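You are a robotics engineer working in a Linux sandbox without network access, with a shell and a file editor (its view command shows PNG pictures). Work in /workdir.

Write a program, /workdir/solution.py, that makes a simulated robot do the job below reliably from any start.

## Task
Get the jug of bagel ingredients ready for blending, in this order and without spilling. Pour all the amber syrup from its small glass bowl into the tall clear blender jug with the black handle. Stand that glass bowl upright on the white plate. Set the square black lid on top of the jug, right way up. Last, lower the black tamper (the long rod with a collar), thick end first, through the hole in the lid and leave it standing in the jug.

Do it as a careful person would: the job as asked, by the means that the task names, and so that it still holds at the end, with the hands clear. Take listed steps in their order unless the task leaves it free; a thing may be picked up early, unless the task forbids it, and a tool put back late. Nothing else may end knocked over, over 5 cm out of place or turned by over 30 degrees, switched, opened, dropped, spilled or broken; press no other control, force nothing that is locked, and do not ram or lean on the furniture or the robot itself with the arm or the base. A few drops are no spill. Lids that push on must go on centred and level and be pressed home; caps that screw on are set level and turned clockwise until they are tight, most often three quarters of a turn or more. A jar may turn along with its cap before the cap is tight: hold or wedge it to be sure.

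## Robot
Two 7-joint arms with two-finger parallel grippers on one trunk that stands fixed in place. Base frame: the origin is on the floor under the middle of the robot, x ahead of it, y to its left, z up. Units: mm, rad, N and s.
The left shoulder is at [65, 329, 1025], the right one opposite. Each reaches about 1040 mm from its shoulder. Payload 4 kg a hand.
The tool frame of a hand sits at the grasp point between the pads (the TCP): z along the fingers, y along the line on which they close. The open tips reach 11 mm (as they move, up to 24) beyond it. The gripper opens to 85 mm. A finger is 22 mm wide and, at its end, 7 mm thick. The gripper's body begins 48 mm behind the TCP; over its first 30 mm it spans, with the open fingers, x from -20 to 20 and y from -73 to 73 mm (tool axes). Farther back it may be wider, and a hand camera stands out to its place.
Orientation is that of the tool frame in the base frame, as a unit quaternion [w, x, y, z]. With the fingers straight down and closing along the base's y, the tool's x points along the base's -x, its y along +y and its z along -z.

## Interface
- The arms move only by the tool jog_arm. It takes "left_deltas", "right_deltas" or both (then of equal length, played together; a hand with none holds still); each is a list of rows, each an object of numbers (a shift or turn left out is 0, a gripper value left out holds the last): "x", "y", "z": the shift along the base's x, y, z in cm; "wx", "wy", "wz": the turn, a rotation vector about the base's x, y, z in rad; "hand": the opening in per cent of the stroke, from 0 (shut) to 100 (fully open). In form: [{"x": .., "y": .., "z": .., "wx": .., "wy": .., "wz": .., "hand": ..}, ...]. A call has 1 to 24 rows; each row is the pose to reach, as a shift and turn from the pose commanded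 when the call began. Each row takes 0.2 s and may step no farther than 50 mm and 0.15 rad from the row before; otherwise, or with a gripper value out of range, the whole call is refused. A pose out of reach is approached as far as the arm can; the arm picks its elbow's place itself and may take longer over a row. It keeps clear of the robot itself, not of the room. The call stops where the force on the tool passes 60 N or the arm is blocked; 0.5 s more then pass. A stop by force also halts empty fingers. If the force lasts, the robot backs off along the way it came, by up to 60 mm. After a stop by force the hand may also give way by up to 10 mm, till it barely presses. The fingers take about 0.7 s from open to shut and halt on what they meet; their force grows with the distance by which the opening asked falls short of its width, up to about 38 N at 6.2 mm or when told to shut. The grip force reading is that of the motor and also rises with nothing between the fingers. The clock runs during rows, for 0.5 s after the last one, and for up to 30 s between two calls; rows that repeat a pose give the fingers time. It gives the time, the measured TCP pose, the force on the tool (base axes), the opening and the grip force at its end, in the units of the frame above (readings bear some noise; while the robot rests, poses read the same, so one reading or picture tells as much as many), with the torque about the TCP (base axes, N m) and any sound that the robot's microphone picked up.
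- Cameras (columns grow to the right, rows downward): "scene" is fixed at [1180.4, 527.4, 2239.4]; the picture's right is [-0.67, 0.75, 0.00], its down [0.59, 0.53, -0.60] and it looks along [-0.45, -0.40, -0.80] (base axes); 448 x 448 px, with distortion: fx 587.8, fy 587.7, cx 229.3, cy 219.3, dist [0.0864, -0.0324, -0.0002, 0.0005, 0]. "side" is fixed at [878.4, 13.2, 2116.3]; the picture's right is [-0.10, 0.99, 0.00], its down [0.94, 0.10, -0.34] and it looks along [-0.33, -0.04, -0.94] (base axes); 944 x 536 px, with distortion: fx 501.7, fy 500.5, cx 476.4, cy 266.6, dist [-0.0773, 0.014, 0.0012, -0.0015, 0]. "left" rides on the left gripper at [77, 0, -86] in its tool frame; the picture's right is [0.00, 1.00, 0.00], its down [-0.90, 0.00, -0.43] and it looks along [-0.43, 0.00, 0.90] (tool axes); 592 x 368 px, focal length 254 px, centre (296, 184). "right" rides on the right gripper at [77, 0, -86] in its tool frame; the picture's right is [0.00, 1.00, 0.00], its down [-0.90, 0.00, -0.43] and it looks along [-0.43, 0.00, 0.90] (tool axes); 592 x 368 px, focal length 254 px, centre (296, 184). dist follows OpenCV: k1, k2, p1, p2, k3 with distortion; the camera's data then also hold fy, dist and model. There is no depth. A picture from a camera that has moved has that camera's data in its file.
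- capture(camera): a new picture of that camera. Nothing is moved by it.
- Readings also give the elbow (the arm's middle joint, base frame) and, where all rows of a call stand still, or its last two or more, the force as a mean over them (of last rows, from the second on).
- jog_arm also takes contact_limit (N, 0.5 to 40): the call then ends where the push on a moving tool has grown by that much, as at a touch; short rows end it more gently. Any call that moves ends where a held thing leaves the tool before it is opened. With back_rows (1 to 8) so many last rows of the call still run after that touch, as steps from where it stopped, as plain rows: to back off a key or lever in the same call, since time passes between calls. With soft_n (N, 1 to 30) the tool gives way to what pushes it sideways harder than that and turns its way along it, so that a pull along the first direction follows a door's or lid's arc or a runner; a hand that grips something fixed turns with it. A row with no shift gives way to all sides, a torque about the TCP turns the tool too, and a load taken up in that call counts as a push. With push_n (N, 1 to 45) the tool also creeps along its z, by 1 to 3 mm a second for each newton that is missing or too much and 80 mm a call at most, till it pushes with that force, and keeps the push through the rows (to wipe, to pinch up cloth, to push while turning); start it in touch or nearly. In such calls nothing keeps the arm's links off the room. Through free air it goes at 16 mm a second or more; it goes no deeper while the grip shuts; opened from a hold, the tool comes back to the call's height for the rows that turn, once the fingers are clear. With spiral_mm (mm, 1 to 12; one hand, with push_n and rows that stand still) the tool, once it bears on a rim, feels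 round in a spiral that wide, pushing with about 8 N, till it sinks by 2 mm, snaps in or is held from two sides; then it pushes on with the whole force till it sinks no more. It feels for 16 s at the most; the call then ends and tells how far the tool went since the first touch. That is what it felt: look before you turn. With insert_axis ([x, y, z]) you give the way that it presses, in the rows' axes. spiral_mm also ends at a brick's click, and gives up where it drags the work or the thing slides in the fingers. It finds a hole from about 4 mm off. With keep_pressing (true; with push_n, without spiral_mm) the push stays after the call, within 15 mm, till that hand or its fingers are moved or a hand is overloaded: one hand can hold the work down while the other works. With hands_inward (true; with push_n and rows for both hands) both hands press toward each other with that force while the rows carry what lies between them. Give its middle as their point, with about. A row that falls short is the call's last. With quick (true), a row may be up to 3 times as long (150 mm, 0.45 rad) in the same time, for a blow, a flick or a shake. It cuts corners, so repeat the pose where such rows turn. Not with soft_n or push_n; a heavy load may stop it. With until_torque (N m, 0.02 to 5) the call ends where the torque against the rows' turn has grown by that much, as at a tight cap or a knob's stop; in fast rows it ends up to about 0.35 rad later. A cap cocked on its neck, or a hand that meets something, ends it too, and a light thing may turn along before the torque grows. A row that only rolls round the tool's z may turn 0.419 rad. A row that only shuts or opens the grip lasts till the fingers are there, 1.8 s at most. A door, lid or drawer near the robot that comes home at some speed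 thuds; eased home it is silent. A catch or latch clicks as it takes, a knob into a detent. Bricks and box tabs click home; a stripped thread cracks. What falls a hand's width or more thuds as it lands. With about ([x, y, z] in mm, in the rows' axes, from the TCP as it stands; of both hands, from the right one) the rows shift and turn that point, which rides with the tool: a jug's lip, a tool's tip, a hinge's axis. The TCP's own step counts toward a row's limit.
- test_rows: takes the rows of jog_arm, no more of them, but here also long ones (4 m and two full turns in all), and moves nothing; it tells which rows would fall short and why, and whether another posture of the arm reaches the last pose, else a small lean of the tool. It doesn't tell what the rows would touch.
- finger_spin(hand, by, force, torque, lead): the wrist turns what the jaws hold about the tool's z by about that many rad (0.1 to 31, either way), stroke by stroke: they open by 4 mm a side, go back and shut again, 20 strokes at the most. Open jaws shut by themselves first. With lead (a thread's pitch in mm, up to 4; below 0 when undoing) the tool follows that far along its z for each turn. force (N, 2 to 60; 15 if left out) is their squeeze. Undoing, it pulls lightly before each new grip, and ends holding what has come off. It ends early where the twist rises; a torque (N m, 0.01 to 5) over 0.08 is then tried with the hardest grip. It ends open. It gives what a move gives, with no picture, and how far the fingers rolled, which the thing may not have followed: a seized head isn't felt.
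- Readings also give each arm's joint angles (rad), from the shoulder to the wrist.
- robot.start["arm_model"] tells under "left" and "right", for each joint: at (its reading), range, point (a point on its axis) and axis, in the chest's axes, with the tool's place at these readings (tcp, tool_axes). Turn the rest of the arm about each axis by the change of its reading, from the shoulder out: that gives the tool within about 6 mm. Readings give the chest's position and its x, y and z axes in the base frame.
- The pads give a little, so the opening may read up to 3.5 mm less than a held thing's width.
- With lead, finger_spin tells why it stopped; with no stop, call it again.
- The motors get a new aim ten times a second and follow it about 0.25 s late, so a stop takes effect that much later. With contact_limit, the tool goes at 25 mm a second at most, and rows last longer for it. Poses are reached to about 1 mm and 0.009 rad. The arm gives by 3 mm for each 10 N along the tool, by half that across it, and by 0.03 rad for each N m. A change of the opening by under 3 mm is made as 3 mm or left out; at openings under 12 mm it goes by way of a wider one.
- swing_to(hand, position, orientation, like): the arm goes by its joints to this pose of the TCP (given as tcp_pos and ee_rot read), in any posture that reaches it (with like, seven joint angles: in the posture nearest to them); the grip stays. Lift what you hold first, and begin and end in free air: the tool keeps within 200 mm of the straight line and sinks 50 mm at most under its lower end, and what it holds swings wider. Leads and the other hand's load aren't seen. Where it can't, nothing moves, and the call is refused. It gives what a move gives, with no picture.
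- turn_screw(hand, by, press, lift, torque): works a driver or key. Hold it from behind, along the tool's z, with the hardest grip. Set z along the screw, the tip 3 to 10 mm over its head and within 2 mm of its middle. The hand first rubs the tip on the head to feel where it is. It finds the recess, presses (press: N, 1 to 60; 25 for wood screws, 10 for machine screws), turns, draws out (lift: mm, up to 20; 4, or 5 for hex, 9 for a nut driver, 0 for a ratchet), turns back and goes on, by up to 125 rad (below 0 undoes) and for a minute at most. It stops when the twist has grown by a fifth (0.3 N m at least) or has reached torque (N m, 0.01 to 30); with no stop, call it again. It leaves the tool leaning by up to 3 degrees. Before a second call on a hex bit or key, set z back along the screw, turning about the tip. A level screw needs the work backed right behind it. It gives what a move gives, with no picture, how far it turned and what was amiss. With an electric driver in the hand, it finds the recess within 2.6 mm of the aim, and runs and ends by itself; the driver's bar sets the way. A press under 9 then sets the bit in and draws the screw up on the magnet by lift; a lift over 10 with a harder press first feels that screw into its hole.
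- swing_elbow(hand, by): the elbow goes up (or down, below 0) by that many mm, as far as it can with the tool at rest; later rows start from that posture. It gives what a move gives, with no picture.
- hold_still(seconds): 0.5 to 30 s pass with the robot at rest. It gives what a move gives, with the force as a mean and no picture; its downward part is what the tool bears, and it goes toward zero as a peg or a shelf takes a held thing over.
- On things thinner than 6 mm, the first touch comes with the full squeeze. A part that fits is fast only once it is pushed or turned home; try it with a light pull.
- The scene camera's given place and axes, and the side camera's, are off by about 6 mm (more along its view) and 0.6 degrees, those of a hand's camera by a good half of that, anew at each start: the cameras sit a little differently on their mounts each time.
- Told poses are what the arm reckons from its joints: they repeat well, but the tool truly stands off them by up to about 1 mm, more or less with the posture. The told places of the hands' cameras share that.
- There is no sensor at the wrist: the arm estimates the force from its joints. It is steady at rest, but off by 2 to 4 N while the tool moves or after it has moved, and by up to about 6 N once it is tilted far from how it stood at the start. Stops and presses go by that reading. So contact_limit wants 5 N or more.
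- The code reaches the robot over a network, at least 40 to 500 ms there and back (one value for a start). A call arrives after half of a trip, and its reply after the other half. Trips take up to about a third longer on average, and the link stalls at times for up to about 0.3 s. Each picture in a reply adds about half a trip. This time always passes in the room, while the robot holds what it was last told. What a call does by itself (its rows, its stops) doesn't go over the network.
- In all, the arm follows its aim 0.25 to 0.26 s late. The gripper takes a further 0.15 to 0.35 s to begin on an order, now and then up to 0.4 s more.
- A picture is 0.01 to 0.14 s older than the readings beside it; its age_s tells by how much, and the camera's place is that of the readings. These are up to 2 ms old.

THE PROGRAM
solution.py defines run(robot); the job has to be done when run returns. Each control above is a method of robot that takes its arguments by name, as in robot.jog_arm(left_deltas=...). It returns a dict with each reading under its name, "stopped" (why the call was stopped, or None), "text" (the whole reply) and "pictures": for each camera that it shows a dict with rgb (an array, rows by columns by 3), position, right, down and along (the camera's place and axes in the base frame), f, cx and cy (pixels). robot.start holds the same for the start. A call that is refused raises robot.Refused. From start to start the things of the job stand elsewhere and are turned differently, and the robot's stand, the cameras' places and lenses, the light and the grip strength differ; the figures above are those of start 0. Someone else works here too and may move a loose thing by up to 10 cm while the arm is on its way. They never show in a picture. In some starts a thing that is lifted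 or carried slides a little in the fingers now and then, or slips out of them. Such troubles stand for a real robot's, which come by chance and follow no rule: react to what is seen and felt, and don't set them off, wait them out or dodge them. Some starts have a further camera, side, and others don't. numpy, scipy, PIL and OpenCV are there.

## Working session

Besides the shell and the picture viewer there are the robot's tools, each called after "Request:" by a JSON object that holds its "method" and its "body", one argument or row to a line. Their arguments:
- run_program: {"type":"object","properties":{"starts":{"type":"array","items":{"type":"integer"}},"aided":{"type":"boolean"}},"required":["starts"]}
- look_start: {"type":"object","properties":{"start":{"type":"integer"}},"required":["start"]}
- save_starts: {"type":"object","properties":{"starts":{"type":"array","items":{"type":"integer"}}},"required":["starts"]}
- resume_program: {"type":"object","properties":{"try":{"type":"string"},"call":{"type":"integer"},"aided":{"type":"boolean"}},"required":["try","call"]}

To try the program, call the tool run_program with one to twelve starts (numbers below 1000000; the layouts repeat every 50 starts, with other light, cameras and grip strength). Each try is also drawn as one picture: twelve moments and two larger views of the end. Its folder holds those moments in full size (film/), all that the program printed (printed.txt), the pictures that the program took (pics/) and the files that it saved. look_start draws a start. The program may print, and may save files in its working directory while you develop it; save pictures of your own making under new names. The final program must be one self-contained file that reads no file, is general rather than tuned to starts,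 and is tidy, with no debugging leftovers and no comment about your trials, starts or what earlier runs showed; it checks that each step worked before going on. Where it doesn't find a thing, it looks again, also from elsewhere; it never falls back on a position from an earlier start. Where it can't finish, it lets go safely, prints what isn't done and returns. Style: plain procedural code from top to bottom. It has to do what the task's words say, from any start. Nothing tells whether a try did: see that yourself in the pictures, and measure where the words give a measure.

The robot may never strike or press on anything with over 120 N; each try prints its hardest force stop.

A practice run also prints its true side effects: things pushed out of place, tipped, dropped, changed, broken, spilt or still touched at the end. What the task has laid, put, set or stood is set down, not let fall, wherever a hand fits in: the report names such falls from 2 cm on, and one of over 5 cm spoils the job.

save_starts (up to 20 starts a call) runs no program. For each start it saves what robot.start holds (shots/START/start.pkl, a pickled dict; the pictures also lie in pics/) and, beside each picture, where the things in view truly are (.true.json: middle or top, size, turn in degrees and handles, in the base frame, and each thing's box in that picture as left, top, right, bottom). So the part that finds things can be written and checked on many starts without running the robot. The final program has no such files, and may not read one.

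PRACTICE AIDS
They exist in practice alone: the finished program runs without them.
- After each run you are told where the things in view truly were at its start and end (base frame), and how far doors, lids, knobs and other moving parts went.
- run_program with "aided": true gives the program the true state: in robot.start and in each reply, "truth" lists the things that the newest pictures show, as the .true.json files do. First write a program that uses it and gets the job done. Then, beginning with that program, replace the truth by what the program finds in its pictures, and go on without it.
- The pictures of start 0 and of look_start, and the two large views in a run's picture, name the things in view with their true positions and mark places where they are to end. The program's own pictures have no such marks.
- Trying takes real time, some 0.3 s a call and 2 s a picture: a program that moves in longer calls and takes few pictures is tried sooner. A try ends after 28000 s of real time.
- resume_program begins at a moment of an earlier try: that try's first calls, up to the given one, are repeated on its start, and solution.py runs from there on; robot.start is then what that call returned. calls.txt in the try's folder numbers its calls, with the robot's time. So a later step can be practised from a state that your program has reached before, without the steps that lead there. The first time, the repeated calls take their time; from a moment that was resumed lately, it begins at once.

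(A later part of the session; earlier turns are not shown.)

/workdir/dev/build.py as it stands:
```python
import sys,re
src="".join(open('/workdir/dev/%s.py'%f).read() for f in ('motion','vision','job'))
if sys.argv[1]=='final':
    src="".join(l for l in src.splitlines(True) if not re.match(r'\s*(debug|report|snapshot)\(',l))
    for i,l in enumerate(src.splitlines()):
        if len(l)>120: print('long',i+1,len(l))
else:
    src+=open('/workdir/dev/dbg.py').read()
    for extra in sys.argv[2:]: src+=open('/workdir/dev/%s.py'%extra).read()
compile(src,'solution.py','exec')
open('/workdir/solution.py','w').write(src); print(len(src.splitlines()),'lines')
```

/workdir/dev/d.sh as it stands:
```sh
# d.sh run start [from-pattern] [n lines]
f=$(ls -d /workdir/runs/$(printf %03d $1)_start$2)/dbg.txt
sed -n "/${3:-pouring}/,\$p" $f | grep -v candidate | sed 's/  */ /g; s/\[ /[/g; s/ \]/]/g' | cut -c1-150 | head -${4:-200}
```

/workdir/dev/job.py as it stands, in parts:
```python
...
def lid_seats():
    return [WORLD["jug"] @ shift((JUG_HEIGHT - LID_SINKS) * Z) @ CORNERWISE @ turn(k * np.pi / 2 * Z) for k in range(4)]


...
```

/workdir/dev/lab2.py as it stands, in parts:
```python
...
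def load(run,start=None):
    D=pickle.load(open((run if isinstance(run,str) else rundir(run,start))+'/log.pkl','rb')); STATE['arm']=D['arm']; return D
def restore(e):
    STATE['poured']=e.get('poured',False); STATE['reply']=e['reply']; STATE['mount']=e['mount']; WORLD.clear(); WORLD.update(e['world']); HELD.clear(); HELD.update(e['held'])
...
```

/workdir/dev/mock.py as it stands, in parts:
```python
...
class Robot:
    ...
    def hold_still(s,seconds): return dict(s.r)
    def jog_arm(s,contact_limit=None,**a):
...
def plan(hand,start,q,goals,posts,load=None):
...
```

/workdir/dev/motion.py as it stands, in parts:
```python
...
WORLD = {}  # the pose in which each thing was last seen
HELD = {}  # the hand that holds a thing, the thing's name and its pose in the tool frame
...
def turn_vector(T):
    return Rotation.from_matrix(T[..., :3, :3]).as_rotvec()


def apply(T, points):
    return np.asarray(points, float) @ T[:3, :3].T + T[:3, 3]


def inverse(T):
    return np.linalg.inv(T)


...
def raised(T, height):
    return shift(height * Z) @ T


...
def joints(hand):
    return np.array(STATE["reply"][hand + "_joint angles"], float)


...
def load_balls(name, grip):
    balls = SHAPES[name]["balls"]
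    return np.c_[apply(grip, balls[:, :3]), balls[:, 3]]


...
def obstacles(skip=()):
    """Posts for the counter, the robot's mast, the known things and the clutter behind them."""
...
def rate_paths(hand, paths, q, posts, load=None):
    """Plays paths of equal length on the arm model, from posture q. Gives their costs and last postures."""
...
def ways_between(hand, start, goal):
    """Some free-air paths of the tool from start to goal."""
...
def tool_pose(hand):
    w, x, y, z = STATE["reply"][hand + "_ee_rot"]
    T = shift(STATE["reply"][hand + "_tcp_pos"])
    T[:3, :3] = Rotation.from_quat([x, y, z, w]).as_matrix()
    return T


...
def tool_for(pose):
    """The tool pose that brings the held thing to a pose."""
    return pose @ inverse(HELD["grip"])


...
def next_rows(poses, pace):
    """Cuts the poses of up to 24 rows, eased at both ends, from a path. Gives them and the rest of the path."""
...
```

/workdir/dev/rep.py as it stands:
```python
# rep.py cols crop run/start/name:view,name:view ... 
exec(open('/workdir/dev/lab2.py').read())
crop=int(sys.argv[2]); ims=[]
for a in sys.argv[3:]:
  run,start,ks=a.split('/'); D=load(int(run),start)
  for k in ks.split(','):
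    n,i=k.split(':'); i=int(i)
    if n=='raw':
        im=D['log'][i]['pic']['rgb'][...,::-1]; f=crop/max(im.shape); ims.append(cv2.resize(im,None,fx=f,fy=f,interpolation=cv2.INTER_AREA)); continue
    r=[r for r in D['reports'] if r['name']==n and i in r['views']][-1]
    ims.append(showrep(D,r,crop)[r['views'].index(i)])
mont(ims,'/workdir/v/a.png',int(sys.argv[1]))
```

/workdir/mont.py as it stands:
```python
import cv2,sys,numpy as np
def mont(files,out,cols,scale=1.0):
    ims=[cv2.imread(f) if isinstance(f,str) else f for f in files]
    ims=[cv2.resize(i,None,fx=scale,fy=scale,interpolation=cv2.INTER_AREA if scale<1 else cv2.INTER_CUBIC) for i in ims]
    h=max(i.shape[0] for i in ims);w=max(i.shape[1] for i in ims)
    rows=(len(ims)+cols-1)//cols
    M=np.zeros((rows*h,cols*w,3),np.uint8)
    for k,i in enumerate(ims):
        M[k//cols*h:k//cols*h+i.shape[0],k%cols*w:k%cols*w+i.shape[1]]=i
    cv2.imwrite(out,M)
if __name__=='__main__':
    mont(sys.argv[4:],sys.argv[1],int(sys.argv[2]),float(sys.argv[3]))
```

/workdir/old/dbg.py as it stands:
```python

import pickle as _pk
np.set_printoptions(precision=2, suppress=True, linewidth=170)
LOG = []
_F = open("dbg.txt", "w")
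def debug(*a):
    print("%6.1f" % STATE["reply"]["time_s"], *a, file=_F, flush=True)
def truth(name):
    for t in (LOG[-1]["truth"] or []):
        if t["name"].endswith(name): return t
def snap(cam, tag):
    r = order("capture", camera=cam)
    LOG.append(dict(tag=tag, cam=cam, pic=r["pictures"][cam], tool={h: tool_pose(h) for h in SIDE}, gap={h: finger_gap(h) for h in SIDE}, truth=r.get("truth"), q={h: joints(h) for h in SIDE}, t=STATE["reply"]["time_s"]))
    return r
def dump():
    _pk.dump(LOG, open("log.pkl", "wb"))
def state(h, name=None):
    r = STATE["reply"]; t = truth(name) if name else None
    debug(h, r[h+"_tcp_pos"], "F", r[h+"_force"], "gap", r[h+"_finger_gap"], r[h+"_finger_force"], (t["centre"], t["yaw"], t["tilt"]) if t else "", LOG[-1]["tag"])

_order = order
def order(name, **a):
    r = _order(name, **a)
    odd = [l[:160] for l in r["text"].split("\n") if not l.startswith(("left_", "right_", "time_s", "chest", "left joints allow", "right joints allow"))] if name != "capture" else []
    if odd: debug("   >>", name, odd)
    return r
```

```bash
cd /workdir; bash dev/d.sh 35 159 "setting the lid" 30; grep -h "slipped" runs/0*/dbg.txt | wc -l; grep "slipped" runs/0[23]*/dbg.txt | cut -c1-120
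```

```text
 177.2 #56 == setting the lid on the jug
 177.2 #56 travel left 6 1.6 8 8 [501.3 184.18 1268.12]
 181.0 #57 travel right 2 14.1 5 12 [558.51 -397.61 1050.99]
 185.3 #59 lid [584. -312. 942.] 0.88 [22] 
 187.9 #61 lid [585. -312. 942.] 0.96 [23] 
 195.2 #64 gripped lid 27.6 25.7
 197.5 #66 lid [585. -310. 1002.] 1.00 [24] 
 197.5 #67 jug [561. -51. 1054.] 0.96 [25] 
 197.5 #67 travel right 3 9.2 1 4 [534.66 -28.31 1286.39]
 201.5 #68 >> jog_arm ['heard: thud, thud', 'stopped in row 8 (righ: the held thing left the tool; the commanded']
 203.0 #69 >> hold_still ['heard: thud']
 203.0 #69 SLIP or setback the lid slipped out of the fingers
 207.7 #71 travel left 8 1.2 11 12 [440. 620. 1380.]
 217.7 #73 swung left [-1.04 0.19 0.37 1.31 -1.38 1.72 1.52]
 217.7 #73 travel left 0 1.3 3 3 [420. 310. 1280.]
 220.7 #74 overlook left [-0.69 -0.27 -0.16 1.59 -0.67 1.41 1.]
 220.7 #74 travel right 0 3.9 3 3 [420. -310. 1280.]
 223.7 #75 overlook right [-0.62 -0.27 -0.11 1.59 -0.66 1.4 0.98]
 223.7 #77 lid [675. -486. 942.] 0.09 [26, 27] 
 223.7 #77 lid [713. -445. 942.] 0.08 [26, 27] 
 223.7 #77 lid [723. -473. 942.] 0.00 [26, 27] 
 223.7 #77 lid [744. -436. 942.] 0.08 [26, 27] 
 223.7 #77 lid [857. -551. 942.] 0.24 [26, 27] 
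 223.7 #77 lid [860. -550. 942.] 0.25 [26, 27] 
 223.7 #77 lid [857. -550. 942.] 0.27 [26, 27] 
 223.7 #77 lid [840. -538. 942.] 0.33 [26, 27] 
 223.7 #80 travel left 2 0.7 4 6 [256.13 275.64 1226.8]
 232.8 #82 travel right 4 0.7 5 6 [428.52 -656.92 1226.8]
 236.7 #84 lid [786. -576. 942.] 0.30 [32] 
 236.7 #84 lid [788. -574. 942.] 0.22 [32] 
18
runs/020_start1/dbg.txt: 155.4 #62 SLIP the lid slipped out of the fingers [ 542.62 -348.92 1128.38]
runs/020_start33/dbg.txt: 163.1 #63 SLIP the lid slipped out of the fingers [ 646.16 -390.16  964.04]
runs/020_start34/dbg.txt: 232.0 #95 SLIP the tamper slipped out of the fingers [ 751.79 -109.09  970.97]
runs/020_start35/dbg.txt:  53.1 #23 SLIP the bowl slipped out of the fingers [552.02 279.13 933.75]
runs/020_start36/dbg.txt: 119.0 #43 SLIP the bowl slipped out of the fingers [834.63 164.64 953.99]
runs/020_start37/dbg.txt: 208.0 #85 SLIP the lid slipped out of the fingers [ 552.71 -103.52 1227.82]
runs/020_start38/dbg.txt: 222.0 #99 SLIP the tamper slipped out of the fingers [ 595.29  -75.99 1139.99]
runs/020_start39/dbg.txt: 195.7 #90 SLIP the tamper slipped out of the fingers [ 690.15 -128.68  975.07]
runs/020_start5/dbg.txt: 134.9 #43 SLIP the bowl slipped out of the fingers [542.86  90.56 940.41]
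runs/021_start57/dbg.txt: 168.3 #66 SLIP the lid slipped out of the fingers [ 519.13 -276.43 1092.36]
runs/021_start58/dbg.txt: 154.4 #62 SLIP the lid slipped out of the fingers [ 541.68 -294.06 1161.86]
runs/021_start60/dbg.txt: 222.9 #94 SLIP the tamper slipped out of the fingers [ 719.84 -124.4  1015.8 ]
runs/021_start61/dbg.txt: 161.5 #43 SLIP the bowl slipped out of the fingers [588.29  77.76 939.68]
runs/021_start63/dbg.txt: 179.1 #62 SLIP the lid slipped out of the fingers [ 637.15 -314.88  964.38]
runs/021_start83/dbg.txt: 129.1 #44 SLIP the bowl slipped out of the fingers [830.02 170.02 952.92]
runs/021_start86/dbg.txt: 136.8 #45 SLIP the bowl slipped out of the fingers [832.59 165.61 951.51]
runs/026_start82/dbg.txt: 171.3 #69 SLIP or setback the lid slipped out of the fingers
runs/035_start159/dbg.txt: 203.0 #69 SLIP or setback the lid slipped out of the fingers
```

View /workdir/runs/035_start159/film.png

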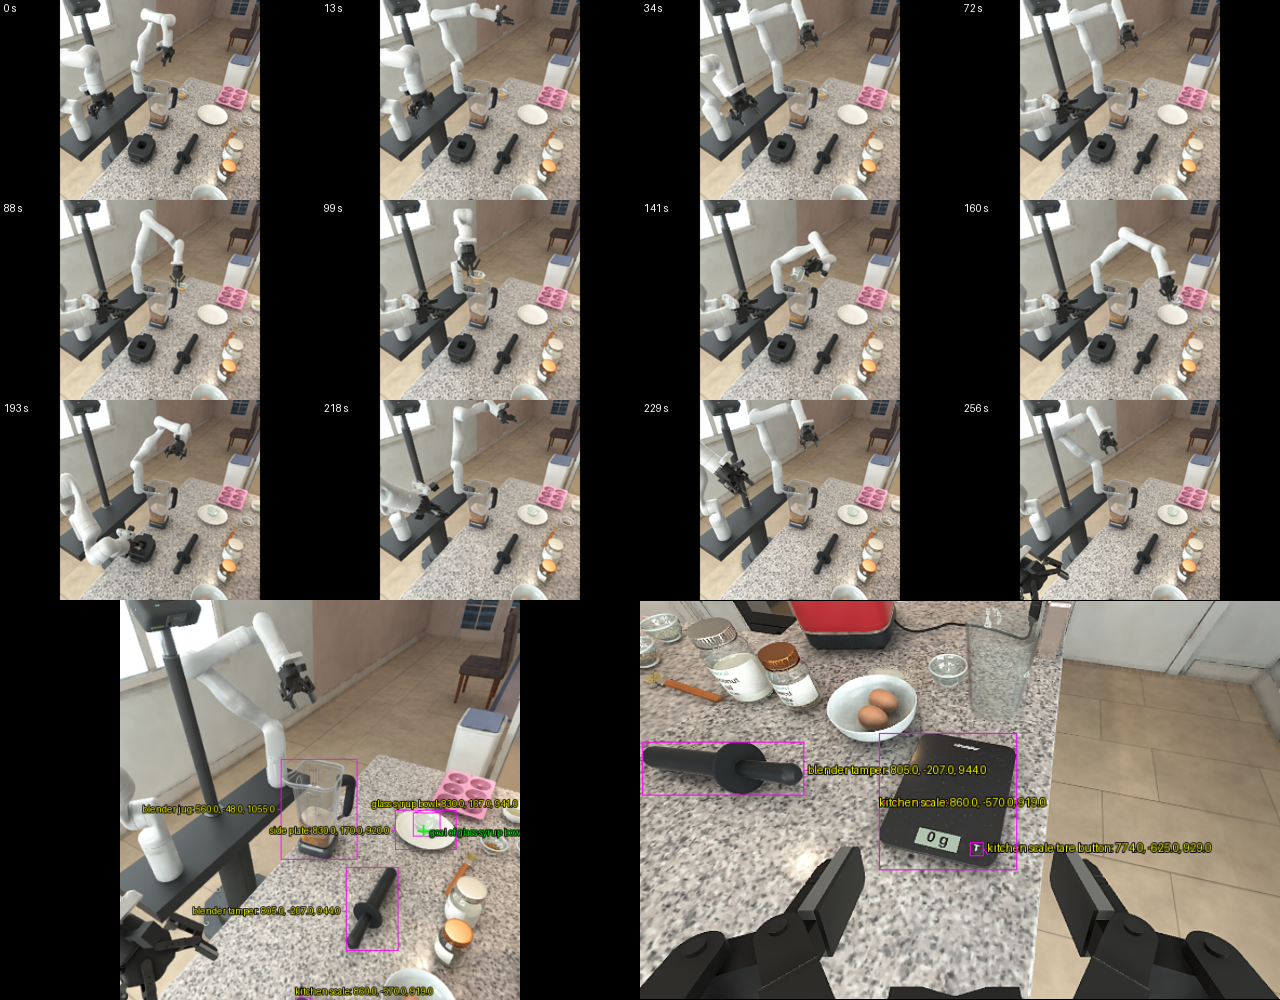

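```bash
cd /workdir; cat > dev/t39.py <<'E'
exec(open('/workdir/dev/lab2.py').read())
D=load(35,159)
r=[r for r in D['reports'] if r['name']=='jug' and 25 in r['views']][0]
restore(r); WORLD['jug']=r['pose']
hand='right'
goals=[[tool_for(raised(p,42))] for p in lid_seats()]
load_=load_balls('lid',HELD['grip'])
ways=ways_between(hand,tool_pose(hand),goals[3][0])
cost,q=rate_paths(hand,ways,joints(hand),obstacles(),load_)
for w,c in zip(ways,cost):
    P=np.array([apply(T@HELD['grip'],32*Z) for T in w])
    print(round(c,1),P[[3,7,11,15,19,23]].round(0).tolist())
E
python dev/t39.py; python dev/rep.py 2 590 35/159/raw:7,raw:24,raw:27,raw:25; sed -n 66,70p runs/035_start159/calls.txt; ls runs/035_start159/pics | sed -n 50,70p
```

```text
137.3 [[586.0, -273.0, 1044.0], [583.0, -235.0, 1087.0], [578.0, -197.0, 1130.0], [569.0, -158.0, 1173.0], [559.0, -116.0, 1215.0], [546.0, -71.0, 1258.0]]
9.2 [[587.0, -322.0, 1094.0], [586.0, -334.0, 1186.0], [581.0, -326.0, 1258.0], [572.0, -243.0, 1258.0], [560.0, -158.0, 1258.0], [546.0, -71.0, 1258.0]]
9.2 [[587.0, -322.0, 1114.0], [586.0, -334.0, 1226.0], [581.0, -326.0, 1318.0], [571.0, -223.0, 1318.0], [559.0, -118.0, 1318.0], [546.0, -71.0, 1258.0]]
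122.6 [[598.0, -372.0, 1075.0], [578.0, -302.0, 1135.0], [554.0, -232.0, 1196.0], [528.0, -161.0, 1256.0], [499.0, -87.0, 1316.0], [546.0, -71.0, 1258.0]]
130.8 [[557.0, -300.0, 1067.0], [525.0, -289.0, 1132.0], [516.0, -254.0, 1177.0], [528.0, -195.0, 1204.0], [538.0, -135.0, 1231.0], [546.0, -71.0, 1258.0]]
126.0 [[526.0, -338.0, 1082.0], [464.0, -365.0, 1163.0], [456.0, -329.0, 1206.0], [488.0, -245.0, 1224.0], [518.0, -160.0, 1241.0], [546.0, -71.0, 1258.0]]
9.7 [[561.0, -329.0, 1097.0], [533.0, -348.0, 1193.0], [512.0, -342.0, 1267.0], [526.0, -254.0, 1264.0], [537.0, -164.0, 1261.0], [546.0, -71.0, 1258.0]]
124.3 [[567.0, -288.0, 1072.0], [545.0, -266.0, 1143.0], [520.0, -243.0, 1214.0], [504.0, -209.0, 1267.0], [526.0, -141.0, 1263.0], [546.0, -71.0, 1258.0]]
11.3 [[587.0, -412.0, 1050.0], [586.0, -424.0, 1171.0], [582.0, -412.0, 1267.0], [572.0, -300.0, 1264.0], [560.0, -187.0, 1261.0], [546.0, -71.0, 1258.0]]
16.4 [[535.0, -454.0, 1019.0], [526.0, -484.0, 1145.0], [524.0, -476.0, 1268.0], [534.0, -343.0, 1264.0], [541.0, -208.0, 1261.0], [546.0, -71.0, 1258.0]]
66 197.9 s capture
67 198.7 s capture
68 201.5 s jog_arm
69 203.0 s hold_still
70 205.5 s jog_arm
066_left.png
074_left.json
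074_left.png
078_right.json
078_right.png
080_right.json
080_right.png
086_right.json
086_right.png
087_left.json
087_left.png
098_left.json
098_left.png
099_right.json
099_right.png
100_scene.json
100_scene.png
101_scene.json
101_scene.png
102_scene.json
102_scene.png
```

View /workdir/v/a.png

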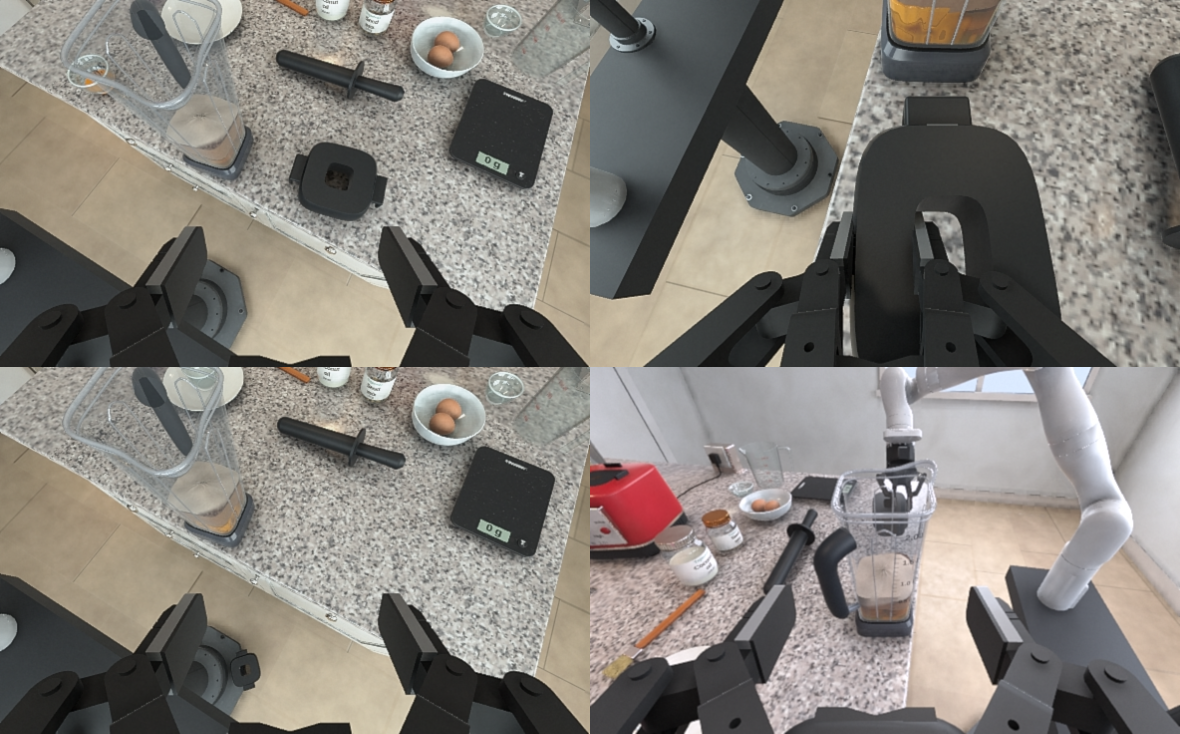

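```bash
cd /workdir; cp solution.py old/dev_v3.py; cat > solution.py <<'E'
import numpy as np
def run(robot):
    def say(t, r):
        print(t, r["time_s"], np.round(r["right_tcp_pos"]), r["right_finger_gap"], r["right_finger_force"], (r["stopped"] or "")[:60], [(x["centre"], x["tilt"]) for x in r.get("truth") or [] if "lid" in x["name"]])
    say("start", robot.start)
    for k in range(3):
        rows = [{"z": z} for z in (4, 4, 0, 0, 4, 4, 0, 0, 4, 4, 0, 0)]
        r = robot.jog_arm(right_deltas=rows)
        say("shake", r)
        say("pic", robot.capture(camera="right"))
        if r["right_finger_gap"] < 10:
            return
    for k in range(6):
        r = robot.jog_arm(right_deltas=[{"z": 2}, {"z": 4}])
        say("up", r)
        say("pic", robot.capture(camera="right"))
        if r["right_finger_gap"] < 10:
            return
E
```

```text
(no output)
```

Request:
{"method": "resume_program", "body": {
  "try": "035_start159",
  "call": 67,
  "aided": true
}}

```text
start 159: the program crashed; ended at 202 s after 2 calls; force stops 0; side effects: none; picture: runs/036_start159/film.png
truly, at the start (base frame, mm): glass syrup bowl middle [553.0, 258.0, 935.0], turned 25.0 degrees; blender jug middle [560.0, -48.0, 1055.0], turned -170.0 degrees; side plate middle [830.0, 170.0, 920.0], turned -90.0 degrees; blender lid middle [585.0, -313.0, 942.0], turned 102.0 degrees; blender tamper middle [805.0, -207.0, 944.0], turned -142.0 degrees
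truly, at the end (base frame, mm): glass syrup bowl middle [830.0, 167.0, 941.0], turned 46.0 degrees; blender jug middle [560.0, -48.0, 1055.0], turned -170.0 degrees; side plate middle [830.0, 170.0, 920.0], turned -90.0 degrees; blender lid middle [586.0, -308.0, 942.0], turned 102.0 degrees; blender tamper middle [805.0, -207.0, 944.0], turned -142.0 degrees; kitchen scale tare button middle [774.0, -625.0, 929.0], slid to -0.0 (shut 0.0, open 2.0); kitchen scale middle [860.0, -570.0, 919.0], turned -90.0 degrees; egg middle [970.0, -392.0, 936.0], turned 167.0 degrees
truly, parts that move: baking unit top drawer slides from 0 (shut) to 380 (open) mm: 0 at the start, 0 to 0 on the way, 0 at the end; kitchen scale tare button slides from 0 (shut) to 2 (open) mm: -0 at the start, -0 to -0 on the way, -0 at the end; bowl cupboard drawer slides from 0 (shut) to 380 (open) mm: 0 at the start, 0 to 0 on the way, 0 at the end
start 198.7 [ 543. -324. 1030.] 27.2 26.0  [([586.0, -312.0, 1002.0], 0)]
shake 201.2 [ 543. -324. 1031.] 0.0 17.2 stopped in row 8 (right hand): the held thing left the tool; [([585.0, -308.0, 944.0], 2)]
Traceback (most recent call last):
  File "solution.py", line 10, in run
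    say("pic", robot.capture(camera="right"))
    ~~~^^^^^^^^^^^^^^^^^^^^^^^^^^^^^^^^^^^^^^
  File "solution.py", line 4, in say
    print(t, r["time_s"], np.round(r["right_tcp_pos"]), r["right_finger_gap"], r["right_finger_force"], (r["stopped"] or "")[:60], [(x["centre"], x["tilt"]) for x in r.get("truth") or [] if "lid" in x["name"]])
             ~^^^^^^^^^^
KeyError: 'time_s'
```

```bash
cd /workdir; cat > dev/drop.py <<'E'
import numpy as np
def run(robot):
    dx, dy, dz = SHIFT
    s = [0.2, 0.45, 0.7, 0.9, 1, 1, 1, 1, 1, 1, 1, 1]
    r = robot.jog_arm(right_deltas=[{"x": dx * k, "y": dy * k, "z": dz * k + 0.5 * i} for i, k in enumerate(s)])
    print(np.round(r["right_tcp_pos"]), r["right_finger_gap"], (r["stopped"] or "")[:60])
    robot.hold_still(seconds=2)
    print([(x["centre"], x["tilt"]) for x in robot.capture(camera="scene").get("truth") or [] if "lid" in x["name"]])
E
sed 's/= SHIFT/= 0, -2, 13/' dev/drop.py > solution.py
```

```text
(no output)
```

Request:
{"method": "resume_program", "body": {
  "try": "035_start159",
  "call": 67,
  "aided": true
}}

```text
start 159: the program ran to its end; ended at 206 s after 3 calls; force stops 0; side effects: blender lid is still touched; picture: runs/037_start159/film.png
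truly, at the start (base frame, mm): glass syrup bowl middle [553.0, 258.0, 935.0], turned 25.0 degrees; blender jug middle [560.0, -48.0, 1055.0], turned -170.0 degrees; side plate middle [830.0, 170.0, 920.0], turned -90.0 degrees; blender lid middle [585.0, -313.0, 942.0], turned 102.0 degrees; blender tamper middle [805.0, -207.0, 944.0], turned -142.0 degrees
truly, at the end (base frame, mm): glass syrup bowl middle [830.0, 167.0, 941.0], turned 46.0 degrees; blender jug middle [560.0, -48.0, 1055.0], turned -170.0 degrees; side plate middle [830.0, 170.0, 920.0], turned -90.0 degrees; blender lid middle [586.0, -331.0, 1180.0], turned 102.0 degrees; blender tamper middle [805.0, -207.0, 944.0], turned -142.0 degrees
truly, parts that move: kitchen scale tare button slides from 0 (shut) to 2 (open) mm: -0 at the start, -0 to -0 on the way, -0 at the end
[ 543. -344. 1209.] 27.2 
[([586.0, -331.0, 1180.0], 1)]
```

```bash
cd /workdir; sed 's/= SHIFT/= 8, -2, 13/' dev/drop.py > solution.py
```

```text
(no output)
```

Request:
{"method": "resume_program", "body": {
  "try": "035_start159",
  "call": 67,
  "aided": true
}}

```text
start 159: the program ran to its end; ended at 205 s after 3 calls; force stops 0; side effects: blender lid is still touched; picture: runs/038_start159/film.png
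truly, at the start (base frame, mm): glass syrup bowl middle [553.0, 258.0, 935.0], turned 25.0 degrees; blender jug middle [560.0, -48.0, 1055.0], turned -170.0 degrees; side plate middle [830.0, 170.0, 920.0], turned -90.0 degrees; blender lid middle [585.0, -313.0, 942.0], turned 102.0 degrees; blender tamper middle [805.0, -207.0, 944.0], turned -142.0 degrees
truly, at the end (base frame, mm): glass syrup bowl middle [830.0, 167.0, 941.0], turned 46.0 degrees; blender jug middle [560.0, -48.0, 1055.0], turned -170.0 degrees; side plate middle [830.0, 170.0, 920.0], turned -90.0 degrees; blender lid middle [649.0, -327.0, 1116.0], turned 102.0 degrees; blender tamper middle [805.0, -207.0, 944.0], turned -142.0 degrees; kitchen scale tare button middle [774.0, -625.0, 929.0], slid to -0.0 (shut 0.0, open 2.0); kitchen scale middle [860.0, -570.0, 919.0], turned -90.0 degrees; egg middle [970.0, -392.0, 936.0], turned 167.0 degrees; egg bowl middle [985.0, -390.0, 935.0], turned -90.0 degrees; lid middle [1010.0, -215.0, 1004.0], turned -90.0 degrees
truly, parts that move: kitchen scale tare button slides from 0 (shut) to 2 (open) mm: -0 at the start, -0 to -0 on the way, -0 at the end
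[ 606. -340. 1144.] 27.2 
[([649.0, -327.0, 1116.0], 1), ([1010.0, -215.0, 1004.0], 0)]
```

```bash
cd /workdir; sed 's/= SHIFT/= 0, -2, 17.5/' dev/drop.py > solution.py
```

```text
(no output)
```

Request:
{"method": "resume_program", "body": {
  "try": "035_start159",
  "call": 67,
  "aided": true
}}

```text
start 159: the program ran to its end; ended at 206 s after 3 calls; force stops 0; side effects: blender lid is still touched; picture: runs/039_start159/film.png
truly, at the start (base frame, mm): glass syrup bowl middle [553.0, 258.0, 935.0], turned 25.0 degrees; blender jug middle [560.0, -48.0, 1055.0], turned -170.0 degrees; side plate middle [830.0, 170.0, 920.0], turned -90.0 degrees; blender lid middle [585.0, -313.0, 942.0], turned 102.0 degrees; blender tamper middle [805.0, -207.0, 944.0], turned -142.0 degrees
truly, at the end (base frame, mm): glass syrup bowl middle [830.0, 167.0, 941.0], turned 46.0 degrees; blender jug middle [560.0, -48.0, 1055.0], turned -170.0 degrees; side plate middle [830.0, 170.0, 920.0], turned -90.0 degrees; blender lid middle [586.0, -329.0, 1174.0], turned 102.0 degrees; blender tamper middle [805.0, -207.0, 944.0], turned -142.0 degrees
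truly, parts that move: kitchen scale tare button slides from 0 (shut) to 2 (open) mm: -0 at the start, -0 to -0 on the way, -0 at the end
[ 544. -343. 1206.] 27.2 
[([586.0, -329.0, 1174.0], 3)]
```

```bash
cd /workdir; cat > dev/drop.py <<'E'
import numpy as np
def run(robot):
    dx, dz = SHIFT
    r = robot.jog_arm(right_deltas=[{"x": dx * min(1, (i + 1) / 5), "y": -0.25 * i, "z": dz * max(i - 0.3, 0.25)} for i in range(12)])
    print(np.round(r["right_tcp_pos"]), r["right_finger_gap"], (r["stopped"] or "")[:60])
    robot.hold_still(seconds=2)
    print([(x["centre"], x["tilt"]) for x in robot.capture(camera="scene").get("truth") or [] if "blender lid" in x["name"]])
E
sed 's/= SHIFT/= 0, 2.1/' dev/drop.py > solution.py
```

```text
(no output)
```

Request:
{"method": "resume_program", "body": {
  "try": "035_start159",
  "call": 67,
  "aided": true
}}

```text
start 159: the program ran to its end; ended at 206 s after 3 calls; force stops 0; side effects: blender lid is still touched; picture: runs/040_start159/film.png
truly, at the start (base frame, mm): glass syrup bowl middle [553.0, 258.0, 935.0], turned 25.0 degrees; blender jug middle [560.0, -48.0, 1055.0], turned -170.0 degrees; side plate middle [830.0, 170.0, 920.0], turned -90.0 degrees; blender lid middle [585.0, -313.0, 942.0], turned 102.0 degrees; blender tamper middle [805.0, -207.0, 944.0], turned -142.0 degrees
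truly, at the end (base frame, mm): glass syrup bowl middle [830.0, 167.0, 941.0], turned 46.0 degrees; blender jug middle [560.0, -48.0, 1055.0], turned -170.0 degrees; side plate middle [830.0, 170.0, 920.0], turned -90.0 degrees; blender lid middle [586.0, -332.0, 1176.0], turned 102.0 degrees; blender tamper middle [805.0, -207.0, 944.0], turned -142.0 degrees
truly, parts that move: kitchen scale tare button slides from 0 (shut) to 2 (open) mm: -0 at the start, -0 to -0 on the way, -0 at the end
[ 543. -346. 1206.] 27.2 
[([586.0, -332.0, 1176.0], 1)]
```

```bash
cd /workdir; sed 's/= SHIFT/= 7, 2.1/' dev/drop.py > solution.py
```

```text
(no output)
```

Request:
{"method": "resume_program", "body": {
  "try": "035_start159",
  "call": 67,
  "aided": true
}}

```text
start 159: the program ran to its end; ended at 208 s after 3 calls; force stops 0; side effects: blender lid is still touched; picture: runs/041_start159/film.png
truly, at the start (base frame, mm): glass syrup bowl middle [553.0, 258.0, 935.0], turned 25.0 degrees; blender jug middle [560.0, -48.0, 1055.0], turned -170.0 degrees; side plate middle [830.0, 170.0, 920.0], turned -90.0 degrees; blender lid middle [585.0, -313.0, 942.0], turned 102.0 degrees; blender tamper middle [805.0, -207.0, 944.0], turned -142.0 degrees
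truly, at the end (base frame, mm): glass syrup bowl middle [830.0, 167.0, 941.0], turned 46.0 degrees; blender jug middle [560.0, -48.0, 1055.0], turned -170.0 degrees; side plate middle [830.0, 170.0, 920.0], turned -90.0 degrees; blender lid middle [657.0, -329.0, 1122.0], turned 101.0 degrees; blender tamper middle [805.0, -207.0, 944.0], turned -142.0 degrees; kitchen scale tare button middle [774.0, -625.0, 929.0], slid to -0.0 (shut 0.0, open 2.0); kitchen scale middle [860.0, -570.0, 919.0], turned -90.0 degrees; egg middle [970.0, -392.0, 936.0], turned 167.0 degrees; egg bowl middle [985.0, -390.0, 935.0], turned -90.0 degrees; lid middle [1010.0, -215.0, 1004.0], turned -90.0 degrees
truly, parts that move: kitchen scale tare button slides from 0 (shut) to 2 (open) mm: -0 at the start, -0 to -0 on the way, -0 at the end
[ 613. -341. 1151.] 28.9 
[([657.0, -329.0, 1122.0], 1)]
```

```bash
cd /workdir; cat >> dev/t39.py <<'E'
ways2,cost,q=plan(hand,tool_pose(hand),joints(hand),goals,obstacles(),load_)
origin=tool_pose(hand); cut,rest=next_rows([origin]+list(ways2[3]),0.6)
rows=[dict(zip(("x","y","z","wx","wy","wz"),np.r_[(T[:3,3]-origin[:3,3])/10,turn_vector(T@inverse(origin))].round(4).tolist())) for T in cut]
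for r in rows[:10]: print(r)
open('/workdir/dev/drop2.py','w').write('''import numpy as np
ROWS = %r
def run(robot):
    rows = [CHANGE for r in ROWS]
    r = robot.jog_arm(right_deltas=rows)
    print(np.round(r["right_tcp_pos"]), r["right_finger_gap"], (r["stopped"] or "")[:60])
    robot.hold_still(seconds=2)
    print([(x["centre"], x["tilt"]) for x in robot.capture(camera="scene").get("truth") or [] if "blender lid" in x["name"]])
''' % rows[:12])
E
python dev/t39.py | tail -10; sed 's/CHANGE/r/' dev/drop2.py > solution.py
```

```text
{'x': 0.0, 'y': 0.0, 'z': 0.6379, 'wx': 0.0, 'wy': 0.0, 'wz': -0.0154}
{'x': 0.0, 'y': 0.0, 'z': 2.5518, 'wx': 0.0001, 'wy': 0.0001, 'wz': -0.0614}
{'x': 0.0, 'y': 0.0, 'z': 5.1036, 'wx': 0.0002, 'wy': 0.0001, 'wz': -0.1228}
{'x': 0.0, 'y': 0.0, 'z': 7.6554, 'wx': 0.0003, 'wy': 0.0002, 'wz': -0.1842}
{'x': 0.0, 'y': 0.0, 'z': 10.2072, 'wx': 0.0004, 'wy': 0.0003, 'wz': -0.2456}
{'x': 0.0, 'y': 0.0, 'z': 12.7589, 'wx': 0.0005, 'wy': 0.0003, 'wz': -0.307}
{'x': 0.0, 'y': 0.0, 'z': 15.3107, 'wx': 0.0005, 'wy': 0.0004, 'wz': -0.3684}
{'x': 0.0, 'y': 0.0, 'z': 17.8625, 'wx': 0.0006, 'wy': 0.0004, 'wz': -0.4298}
{'x': 0.0, 'y': 0.0, 'z': 20.4143, 'wx': 0.0007, 'wy': 0.0005, 'wz': -0.4912}
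{'x': 0.0, 'y': 0.0, 'z': 22.9661, 'wx': 0.0008, 'wy': 0.0006, 'wz': -0.5526}
```

Request:
{"method": "resume_program", "body": {
  "try": "035_start159",
  "call": 67,
  "aided": true
}}

```text
start 159: the program ran to its end; ended at 206 s after 3 calls; force stops 0; side effects: blender lid is still touched; picture: runs/042_start159/film.png
truly, at the start (base frame, mm): glass syrup bowl middle [553.0, 258.0, 935.0], turned 25.0 degrees; blender jug middle [560.0, -48.0, 1055.0], turned -170.0 degrees; side plate middle [830.0, 170.0, 920.0], turned -90.0 degrees; blender lid middle [585.0, -313.0, 942.0], turned 102.0 degrees; blender tamper middle [805.0, -207.0, 944.0], turned -142.0 degrees
truly, at the end (base frame, mm): glass syrup bowl middle [830.0, 167.0, 941.0], turned 46.0 degrees; blender jug middle [560.0, -48.0, 1055.0], turned -170.0 degrees; side plate middle [830.0, 170.0, 920.0], turned -90.0 degrees; blender lid middle [585.0, -341.0, 1281.0], turned 64.0 degrees; blender tamper middle [805.0, -207.0, 944.0], turned -142.0 degrees
truly, parts that move: kitchen scale tare button slides from 0 (shut) to 2 (open) mm: -0 at the start, -0 to -0 on the way, -0 at the end
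[ 543. -324. 1310.] 27.2 
[([585.0, -341.0, 1281.0], 1)]
```

```bash
cd /workdir; python dev/build.py dev; cmp solution.py old/dev_v3.py
```

```text
1473 lines
```

Request:
{"method": "run_program", "body": {
  "starts": [170,171,172,173,174,175,176,178,179,180,181,182]
}}

```text
start 170: the program ran to its end; ended at 229 s after 125 calls; force stops 0; side effects: none; picture: runs/043_start170/film.png
truly, at the start (base frame, mm): glass syrup bowl middle [704.0, 389.0, 935.0], turned -150.0 degrees; blender jug middle [576.0, -58.0, 1055.0], turned -53.0 degrees; side plate middle [830.0, 170.0, 920.0], turned -90.0 degrees; blender lid middle [609.0, -371.0, 942.0], turned -136.0 degrees; blender tamper middle [805.0, -207.0, 944.0], turned -142.0 degrees
truly, at the end (base frame, mm): glass syrup bowl middle [832.0, 166.0, 941.0], turned 176.0 degrees; blender jug middle [576.0, -59.0, 1055.0], turned -53.0 degrees; side plate middle [830.0, 170.0, 920.0], turned -90.0 degrees; blender lid middle [600.0, -59.0, 1212.0], turned -143.0 degrees; blender tamper middle [599.0, -63.0, 1202.0], turned -51.0 degrees
truly, parts that move: baking unit top drawer slides from 0 (shut) to 380 (open) mm: 0 at the start, 0 to 0 on the way, 0 at the end; kitchen scale tare button slides from 0 (shut) to 2 (open) mm: -0 at the start, -0 to -0 on the way, -0 at the end
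Done.

start 171: the program ran to its end; ended at 248 s after 110 calls; force stops 0; side effects: none; picture: runs/043_start171/film.png
truly, at the start (base frame, mm): glass syrup bowl middle [571.0, 267.0, 935.0], turned 114.0 degrees; blender jug middle [617.0, 52.0, 1055.0], turned 157.0 degrees; side plate middle [880.0, 220.0, 920.0], turned -90.0 degrees; blender lid middle [690.0, -272.0, 942.0], turned -1.0 degrees; blender tamper middle [855.0, -157.0, 944.0], turned -142.0 degrees
truly, at the end (base frame, mm): glass syrup bowl middle [882.0, 218.0, 941.0], turned 155.0 degrees; blender jug middle [616.0, 54.0, 1055.0], turned 157.0 degrees; side plate middle [880.0, 220.0, 920.0], turned -90.0 degrees; blender lid middle [595.0, 41.0, 1211.0], turned 67.0 degrees; blender tamper middle [595.0, 42.0, 1201.0], turned -27.0 degrees
truly, parts that move: baking unit top drawer slides from 0 (shut) to 380 (open) mm: 0 at the start, 0 to 0 on the way, 0 at the end; kitchen scale tare button slides from 0 (shut) to 2 (open) mm: -0 at the start, -0 to -0 on the way, -0 at the end
Done.

start 172: the program ran to its end; ended at 257 s after 113 calls; force stops 0; side effects: none; picture: runs/043_start172/film.png
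truly, at the start (base frame, mm): glass syrup bowl middle [553.0, 252.0, 935.0], turned -161.0 degrees; blender jug middle [552.0, -70.0, 1055.0], turned -77.0 degrees; side plate middle [830.0, 170.0, 920.0], turned -90.0 degrees; blender lid middle [589.0, -317.0, 942.0], turned 121.0 degrees; blender tamper middle [805.0, -207.0, 944.0], turned -142.0 degrees
truly, at the end (base frame, mm): glass syrup bowl middle [834.0, 168.0, 941.0], turned -124.0 degrees; blender jug middle [552.0, -71.0, 1055.0], turned -77.0 degrees; side plate middle [830.0, 170.0, 920.0], turned -90.0 degrees; blender lid middle [575.0, -81.0, 1212.0], turned -168.0 degrees; blender tamper middle [573.0, -83.0, 1201.0], turned -36.0 degrees
truly, parts that move: baking unit top drawer slides from 0 (shut) to 380 (open) mm: 0 at the start, 0 to 0 on the way, 0 at the end; kitchen scale tare button slides from 0 (shut) to 2 (open) mm: -0 at the start, -0 to -0 on the way, -0 at the end
Done.

start 173: the program ran to its end; ended at 246 s after 107 calls; force stops 0; side effects: none; picture: runs/043_start173/film.png
truly, at the start (base frame, mm): glass syrup bowl middle [565.0, 109.0, 935.0], turned -52.0 degrees; blender jug middle [561.0, -77.0, 1055.0], turned -11.0 degrees; side plate middle [830.0, 170.0, 920.0], turned -90.0 degrees; blender lid middle [584.0, -295.0, 942.0], turned -60.0 degrees; blender tamper middle [805.0, -207.0, 944.0], turned -142.0 degrees
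truly, at the end (base frame, mm): glass syrup bowl middle [831.0, 168.0, 941.0], turned -48.0 degrees; blender jug middle [561.0, -77.0, 1055.0], turned -11.0 degrees; side plate middle [830.0, 170.0, 920.0], turned -90.0 degrees; blender lid middle [580.0, -65.0, 1212.0], turned -12.0 degrees; blender tamper middle [582.0, -66.0, 1201.0], turned -18.0 degrees
truly, parts that move: baking unit top drawer slides from 0 (shut) to 380 (open) mm: 0 at the start, 0 to 0 on the way, 0 at the end; kitchen scale tare button slides from 0 (shut) to 2 (open) mm: -0 at the start, -0 to -0 on the way, -0 at the end
Done.

start 174: the program ran to its end; ended at 342 s after 138 calls; force stops 0; side effects: none; picture: runs/043_start174/film.png
truly, at the start (base frame, mm): glass syrup bowl middle [543.0, 250.0, 935.0], turned -2.0 degrees; blender jug middle [563.0, -37.0, 1055.0], turned -122.0 degrees; side plate middle [830.0, 170.0, 920.0], turned -90.0 degrees; blender lid middle [644.0, -396.0, 942.0], turned 178.0 degrees; blender tamper middle [805.0, -207.0, 944.0], turned -142.0 degrees
truly, at the end (base frame, mm): glass syrup bowl middle [831.0, 168.0, 941.0], turned 17.0 degrees; blender jug middle [563.0, -38.0, 1055.0], turned -121.0 degrees; side plate middle [830.0, 170.0, 920.0], turned -90.0 degrees; blender lid middle [567.0, -60.0, 1212.0], turned -121.0 degrees; blender tamper middle [567.0, -62.0, 1201.0], turned -32.0 degrees
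truly, parts that move: baking unit top drawer slides from 0 (shut) to 380 (open) mm: 0 at the start, 0 to 0 on the way, 0 at the end; kitchen scale tare button slides from 0 (shut) to 2 (open) mm: -0 at the start, -0 to -0 on the way, -0 at the end
Setback in pouring the syrup: the controller broke the call off; the robot may have moved.
Done.

start 175: the program ran to its end; ended at 259 s after 132 calls; force stops 0; side effects: none; picture: runs/043_start175/film.png
truly, at the start (base frame, mm): glass syrup bowl middle [473.0, 342.0, 935.0], turned -106.0 degrees; blender jug middle [524.0, -29.0, 1055.0], turned -61.0 degrees; side plate middle [780.0, 170.0, 920.0], turned -90.0 degrees; blender lid middle [590.0, -336.0, 942.0], turned 170.0 degrees; blender tamper middle [755.0, -207.0, 944.0], turned -142.0 degrees
truly, at the end (base frame, mm): glass syrup bowl middle [780.0, 167.0, 941.0], turned -104.0 degrees; blender jug middle [524.0, -29.0, 1055.0], turned -61.0 degrees; side plate middle [780.0, 170.0, 920.0], turned -90.0 degrees; blender lid middle [549.0, -33.0, 1212.0], turned -152.0 degrees; blender tamper middle [549.0, -35.0, 1201.0], turned -14.0 degrees
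truly, parts that move: baking unit top drawer slides from 0 (shut) to 380 (open) mm: 0 at the start, 0 to 0 on the way, 0 at the end; kitchen scale tare button slides from 0 (shut) to 2 (open) mm: -0 at the start, -0 to -0 on the way, -0 at the end
Done.

start 176: the program ran to its end; ended at 264 s after 111 calls; force stops 0; side effects: none; picture: runs/043_start176/film.png
truly, at the start (base frame, mm): glass syrup bowl middle [522.0, 259.0, 935.0], turned 155.0 degrees; blender jug middle [529.0, -135.0, 1055.0], turned -27.0 degrees; side plate middle [780.0, 120.0, 920.0], turned -90.0 degrees; blender lid middle [597.0, -442.0, 942.0], turned -90.0 degrees; blender tamper middle [755.0, -257.0, 944.0], turned -142.0 degrees
truly, at the end (base frame, mm): glass syrup bowl middle [780.0, 117.0, 941.0], turned 171.0 degrees; blender jug middle [529.0, -135.0, 1055.0], turned -27.0 degrees; side plate middle [780.0, 120.0, 920.0], turned -90.0 degrees; blender lid middle [555.0, -130.0, 1212.0], turned 62.0 degrees; blender tamper middle [554.0, -129.0, 1201.0], turned -4.0 degrees
truly, parts that move: kitchen scale tare button slides from 0 (shut) to 2 (open) mm: -0 at the start, -0 to -0 on the way, -0 at the end
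Done.

start 178: the program ran to its end; ended at 251 s after 115 calls; force stops 0; side effects: none; picture: runs/043_start178/film.png
truly, at the start (base frame, mm): glass syrup bowl middle [498.0, 347.0, 935.0], turned -112.0 degrees; blender jug middle [579.0, 60.0, 1055.0], turned 67.0 degrees; side plate middle [780.0, 320.0, 920.0], turned -90.0 degrees; blender lid middle [553.0, -204.0, 942.0], turned 11.0 degrees; blender tamper middle [755.0, -57.0, 944.0], turned -142.0 degrees; kitchen scale tare button middle [724.0, -475.0, 929.0], slid to -0.0 (shut 0.0, open 2.0)
truly, at the end (base frame, mm): glass syrup bowl middle [782.0, 318.0, 941.0], turned -79.0 degrees; blender jug middle [579.0, 61.0, 1055.0], turned 67.0 degrees; side plate middle [780.0, 320.0, 920.0], turned -90.0 degrees; blender lid middle [572.0, 82.0, 1212.0], turned 66.0 degrees; blender tamper middle [571.0, 85.0, 1201.0], turned -10.0 degrees
truly, parts that move: kitchen scale tare button slides from 0 (shut) to 2 (open) mm: -0 at the start, -0 to -0 on the way, -0 at the end; baking unit top drawer slides from 0 (shut) to 380 (open) mm: 0 at the start, 0 to 0 on the way, 0 at the end
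Done.

start 179: the program ran to its end; ended at 265 s after 118 calls; force stops 0; side effects: none; picture: runs/043_start179/film.png
truly, at the start (base frame, mm): glass syrup bowl middle [720.0, 370.0, 935.0], turned 83.0 degrees; blender jug middle [547.0, -21.0, 1055.0], turned -95.0 degrees; side plate middle [830.0, 170.0, 920.0], turned -90.0 degrees; blender lid middle [588.0, -350.0, 942.0], turned 109.0 degrees; blender tamper middle [805.0, -207.0, 944.0], turned -142.0 degrees
truly, at the end (base frame, mm): glass syrup bowl middle [832.0, 168.0, 941.0], turned 54.0 degrees; blender jug middle [546.0, -22.0, 1055.0], turned -95.0 degrees; side plate middle [830.0, 170.0, 920.0], turned -90.0 degrees; blender lid middle [564.0, -38.0, 1212.0], turned 175.0 degrees; blender tamper middle [561.0, -43.0, 1201.0], turned -30.0 degrees
truly, parts that move: baking unit top drawer slides from 0 (shut) to 380 (open) mm: 0 at the start, 0 to 0 on the way, 0 at the end; kitchen scale tare button slides from 0 (shut) to 2 (open) mm: -0 at the start, -0 to -0 on the way, -0 at the end
Done.

start 180: the program ran to its end; ended at 257 s after 118 calls; force stops 0; side effects: none; picture: runs/043_start180/film.png
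truly, at the start (base frame, mm): glass syrup bowl middle [549.0, 104.0, 935.0], turned -148.0 degrees; blender jug middle [561.0, -126.0, 1055.0], turned 70.0 degrees; side plate middle [780.0, 120.0, 920.0], turned -90.0 degrees; blender lid middle [560.0, -345.0, 942.0], turned -4.0 degrees; blender tamper middle [755.0, -257.0, 944.0], turned -142.0 degrees
truly, at the end (base frame, mm): glass syrup bowl middle [782.0, 117.0, 941.0], turned -143.0 degrees; blender jug middle [561.0, -125.0, 1055.0], turned 71.0 degrees; side plate middle [780.0, 120.0, 920.0], turned -90.0 degrees; blender lid middle [552.0, -104.0, 1212.0], turned 70.0 degrees; blender tamper middle [550.0, -104.0, 1201.0], turned -38.0 degrees
truly, parts that move: kitchen scale tare button slides from 0 (shut) to 2 (open) mm: -0 at the start, -0 to -0 on the way, -0 at the end
Done.

start 181: the program ran to its end; ended at 221 s after 109 calls; force stops 0; side effects: none; picture: runs/043_start181/film.png
truly, at the start (base frame, mm): glass syrup bowl middle [588.0, 121.0, 935.0], turned -1.0 degrees; blender jug middle [623.0, -27.0, 1055.0], turned 176.0 degrees; side plate middle [880.0, 220.0, 920.0], turned -90.0 degrees; blender lid middle [680.0, -308.0, 942.0], turned 54.0 degrees; blender tamper middle [855.0, -157.0, 944.0], turned -142.0 degrees
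truly, at the end (base frame, mm): glass syrup bowl middle [882.0, 218.0, 941.0], turned 41.0 degrees; blender jug middle [623.0, -27.0, 1055.0], turned 176.0 degrees; side plate middle [880.0, 220.0, 920.0], turned -90.0 degrees; blender lid middle [602.0, -46.0, 1212.0], turned -5.0 degrees; blender tamper middle [605.0, -45.0, 1202.0], turned -51.0 degrees
truly, parts that move: baking unit top drawer slides from 0 (shut) to 380 (open) mm: 0 at the start, 0 to 0 on the way, 0 at the end; kitchen scale tare button slides from 0 (shut) to 2 (open) mm: -0 at the start, -0 to -0 on the way, -0 at the end
Done.

start 182: the program ran to its end; ended at 255 s after 110 calls; force stops 0; side effects: none; picture: runs/043_start182/film.png
truly, at the start (base frame, mm): glass syrup bowl middle [652.0, 410.0, 935.0], turned 180.0 degrees; blender jug middle [598.0, 30.0, 1055.0], turned 7.0 degrees; side plate middle [880.0, 220.0, 920.0], turned -90.0 degrees; blender lid middle [691.0, -271.0, 942.0], turned 73.0 degrees; blender tamper middle [855.0, -157.0, 944.0], turned -142.0 degrees
truly, at the end (base frame, mm): glass syrup bowl middle [883.0, 221.0, 941.0], turned -174.0 degrees; blender jug middle [600.0, 30.0, 1055.0], turned 8.0 degrees; side plate middle [880.0, 220.0, 920.0], turned -90.0 degrees; blender lid middle [614.0, 48.0, 1212.0], turned 7.0 degrees; blender tamper middle [616.0, 49.0, 1201.0], turned -27.0 degrees
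truly, parts that move: baking unit top drawer slides from 0 (shut) to 380 (open) mm: 0 at the start, 0 to 0 on the way, 0 at the end; kitchen scale tare button slides from 0 (shut) to 2 (open) mm: -0 at the start, -0 to -0 on the way, -0 at the end
Done.
```

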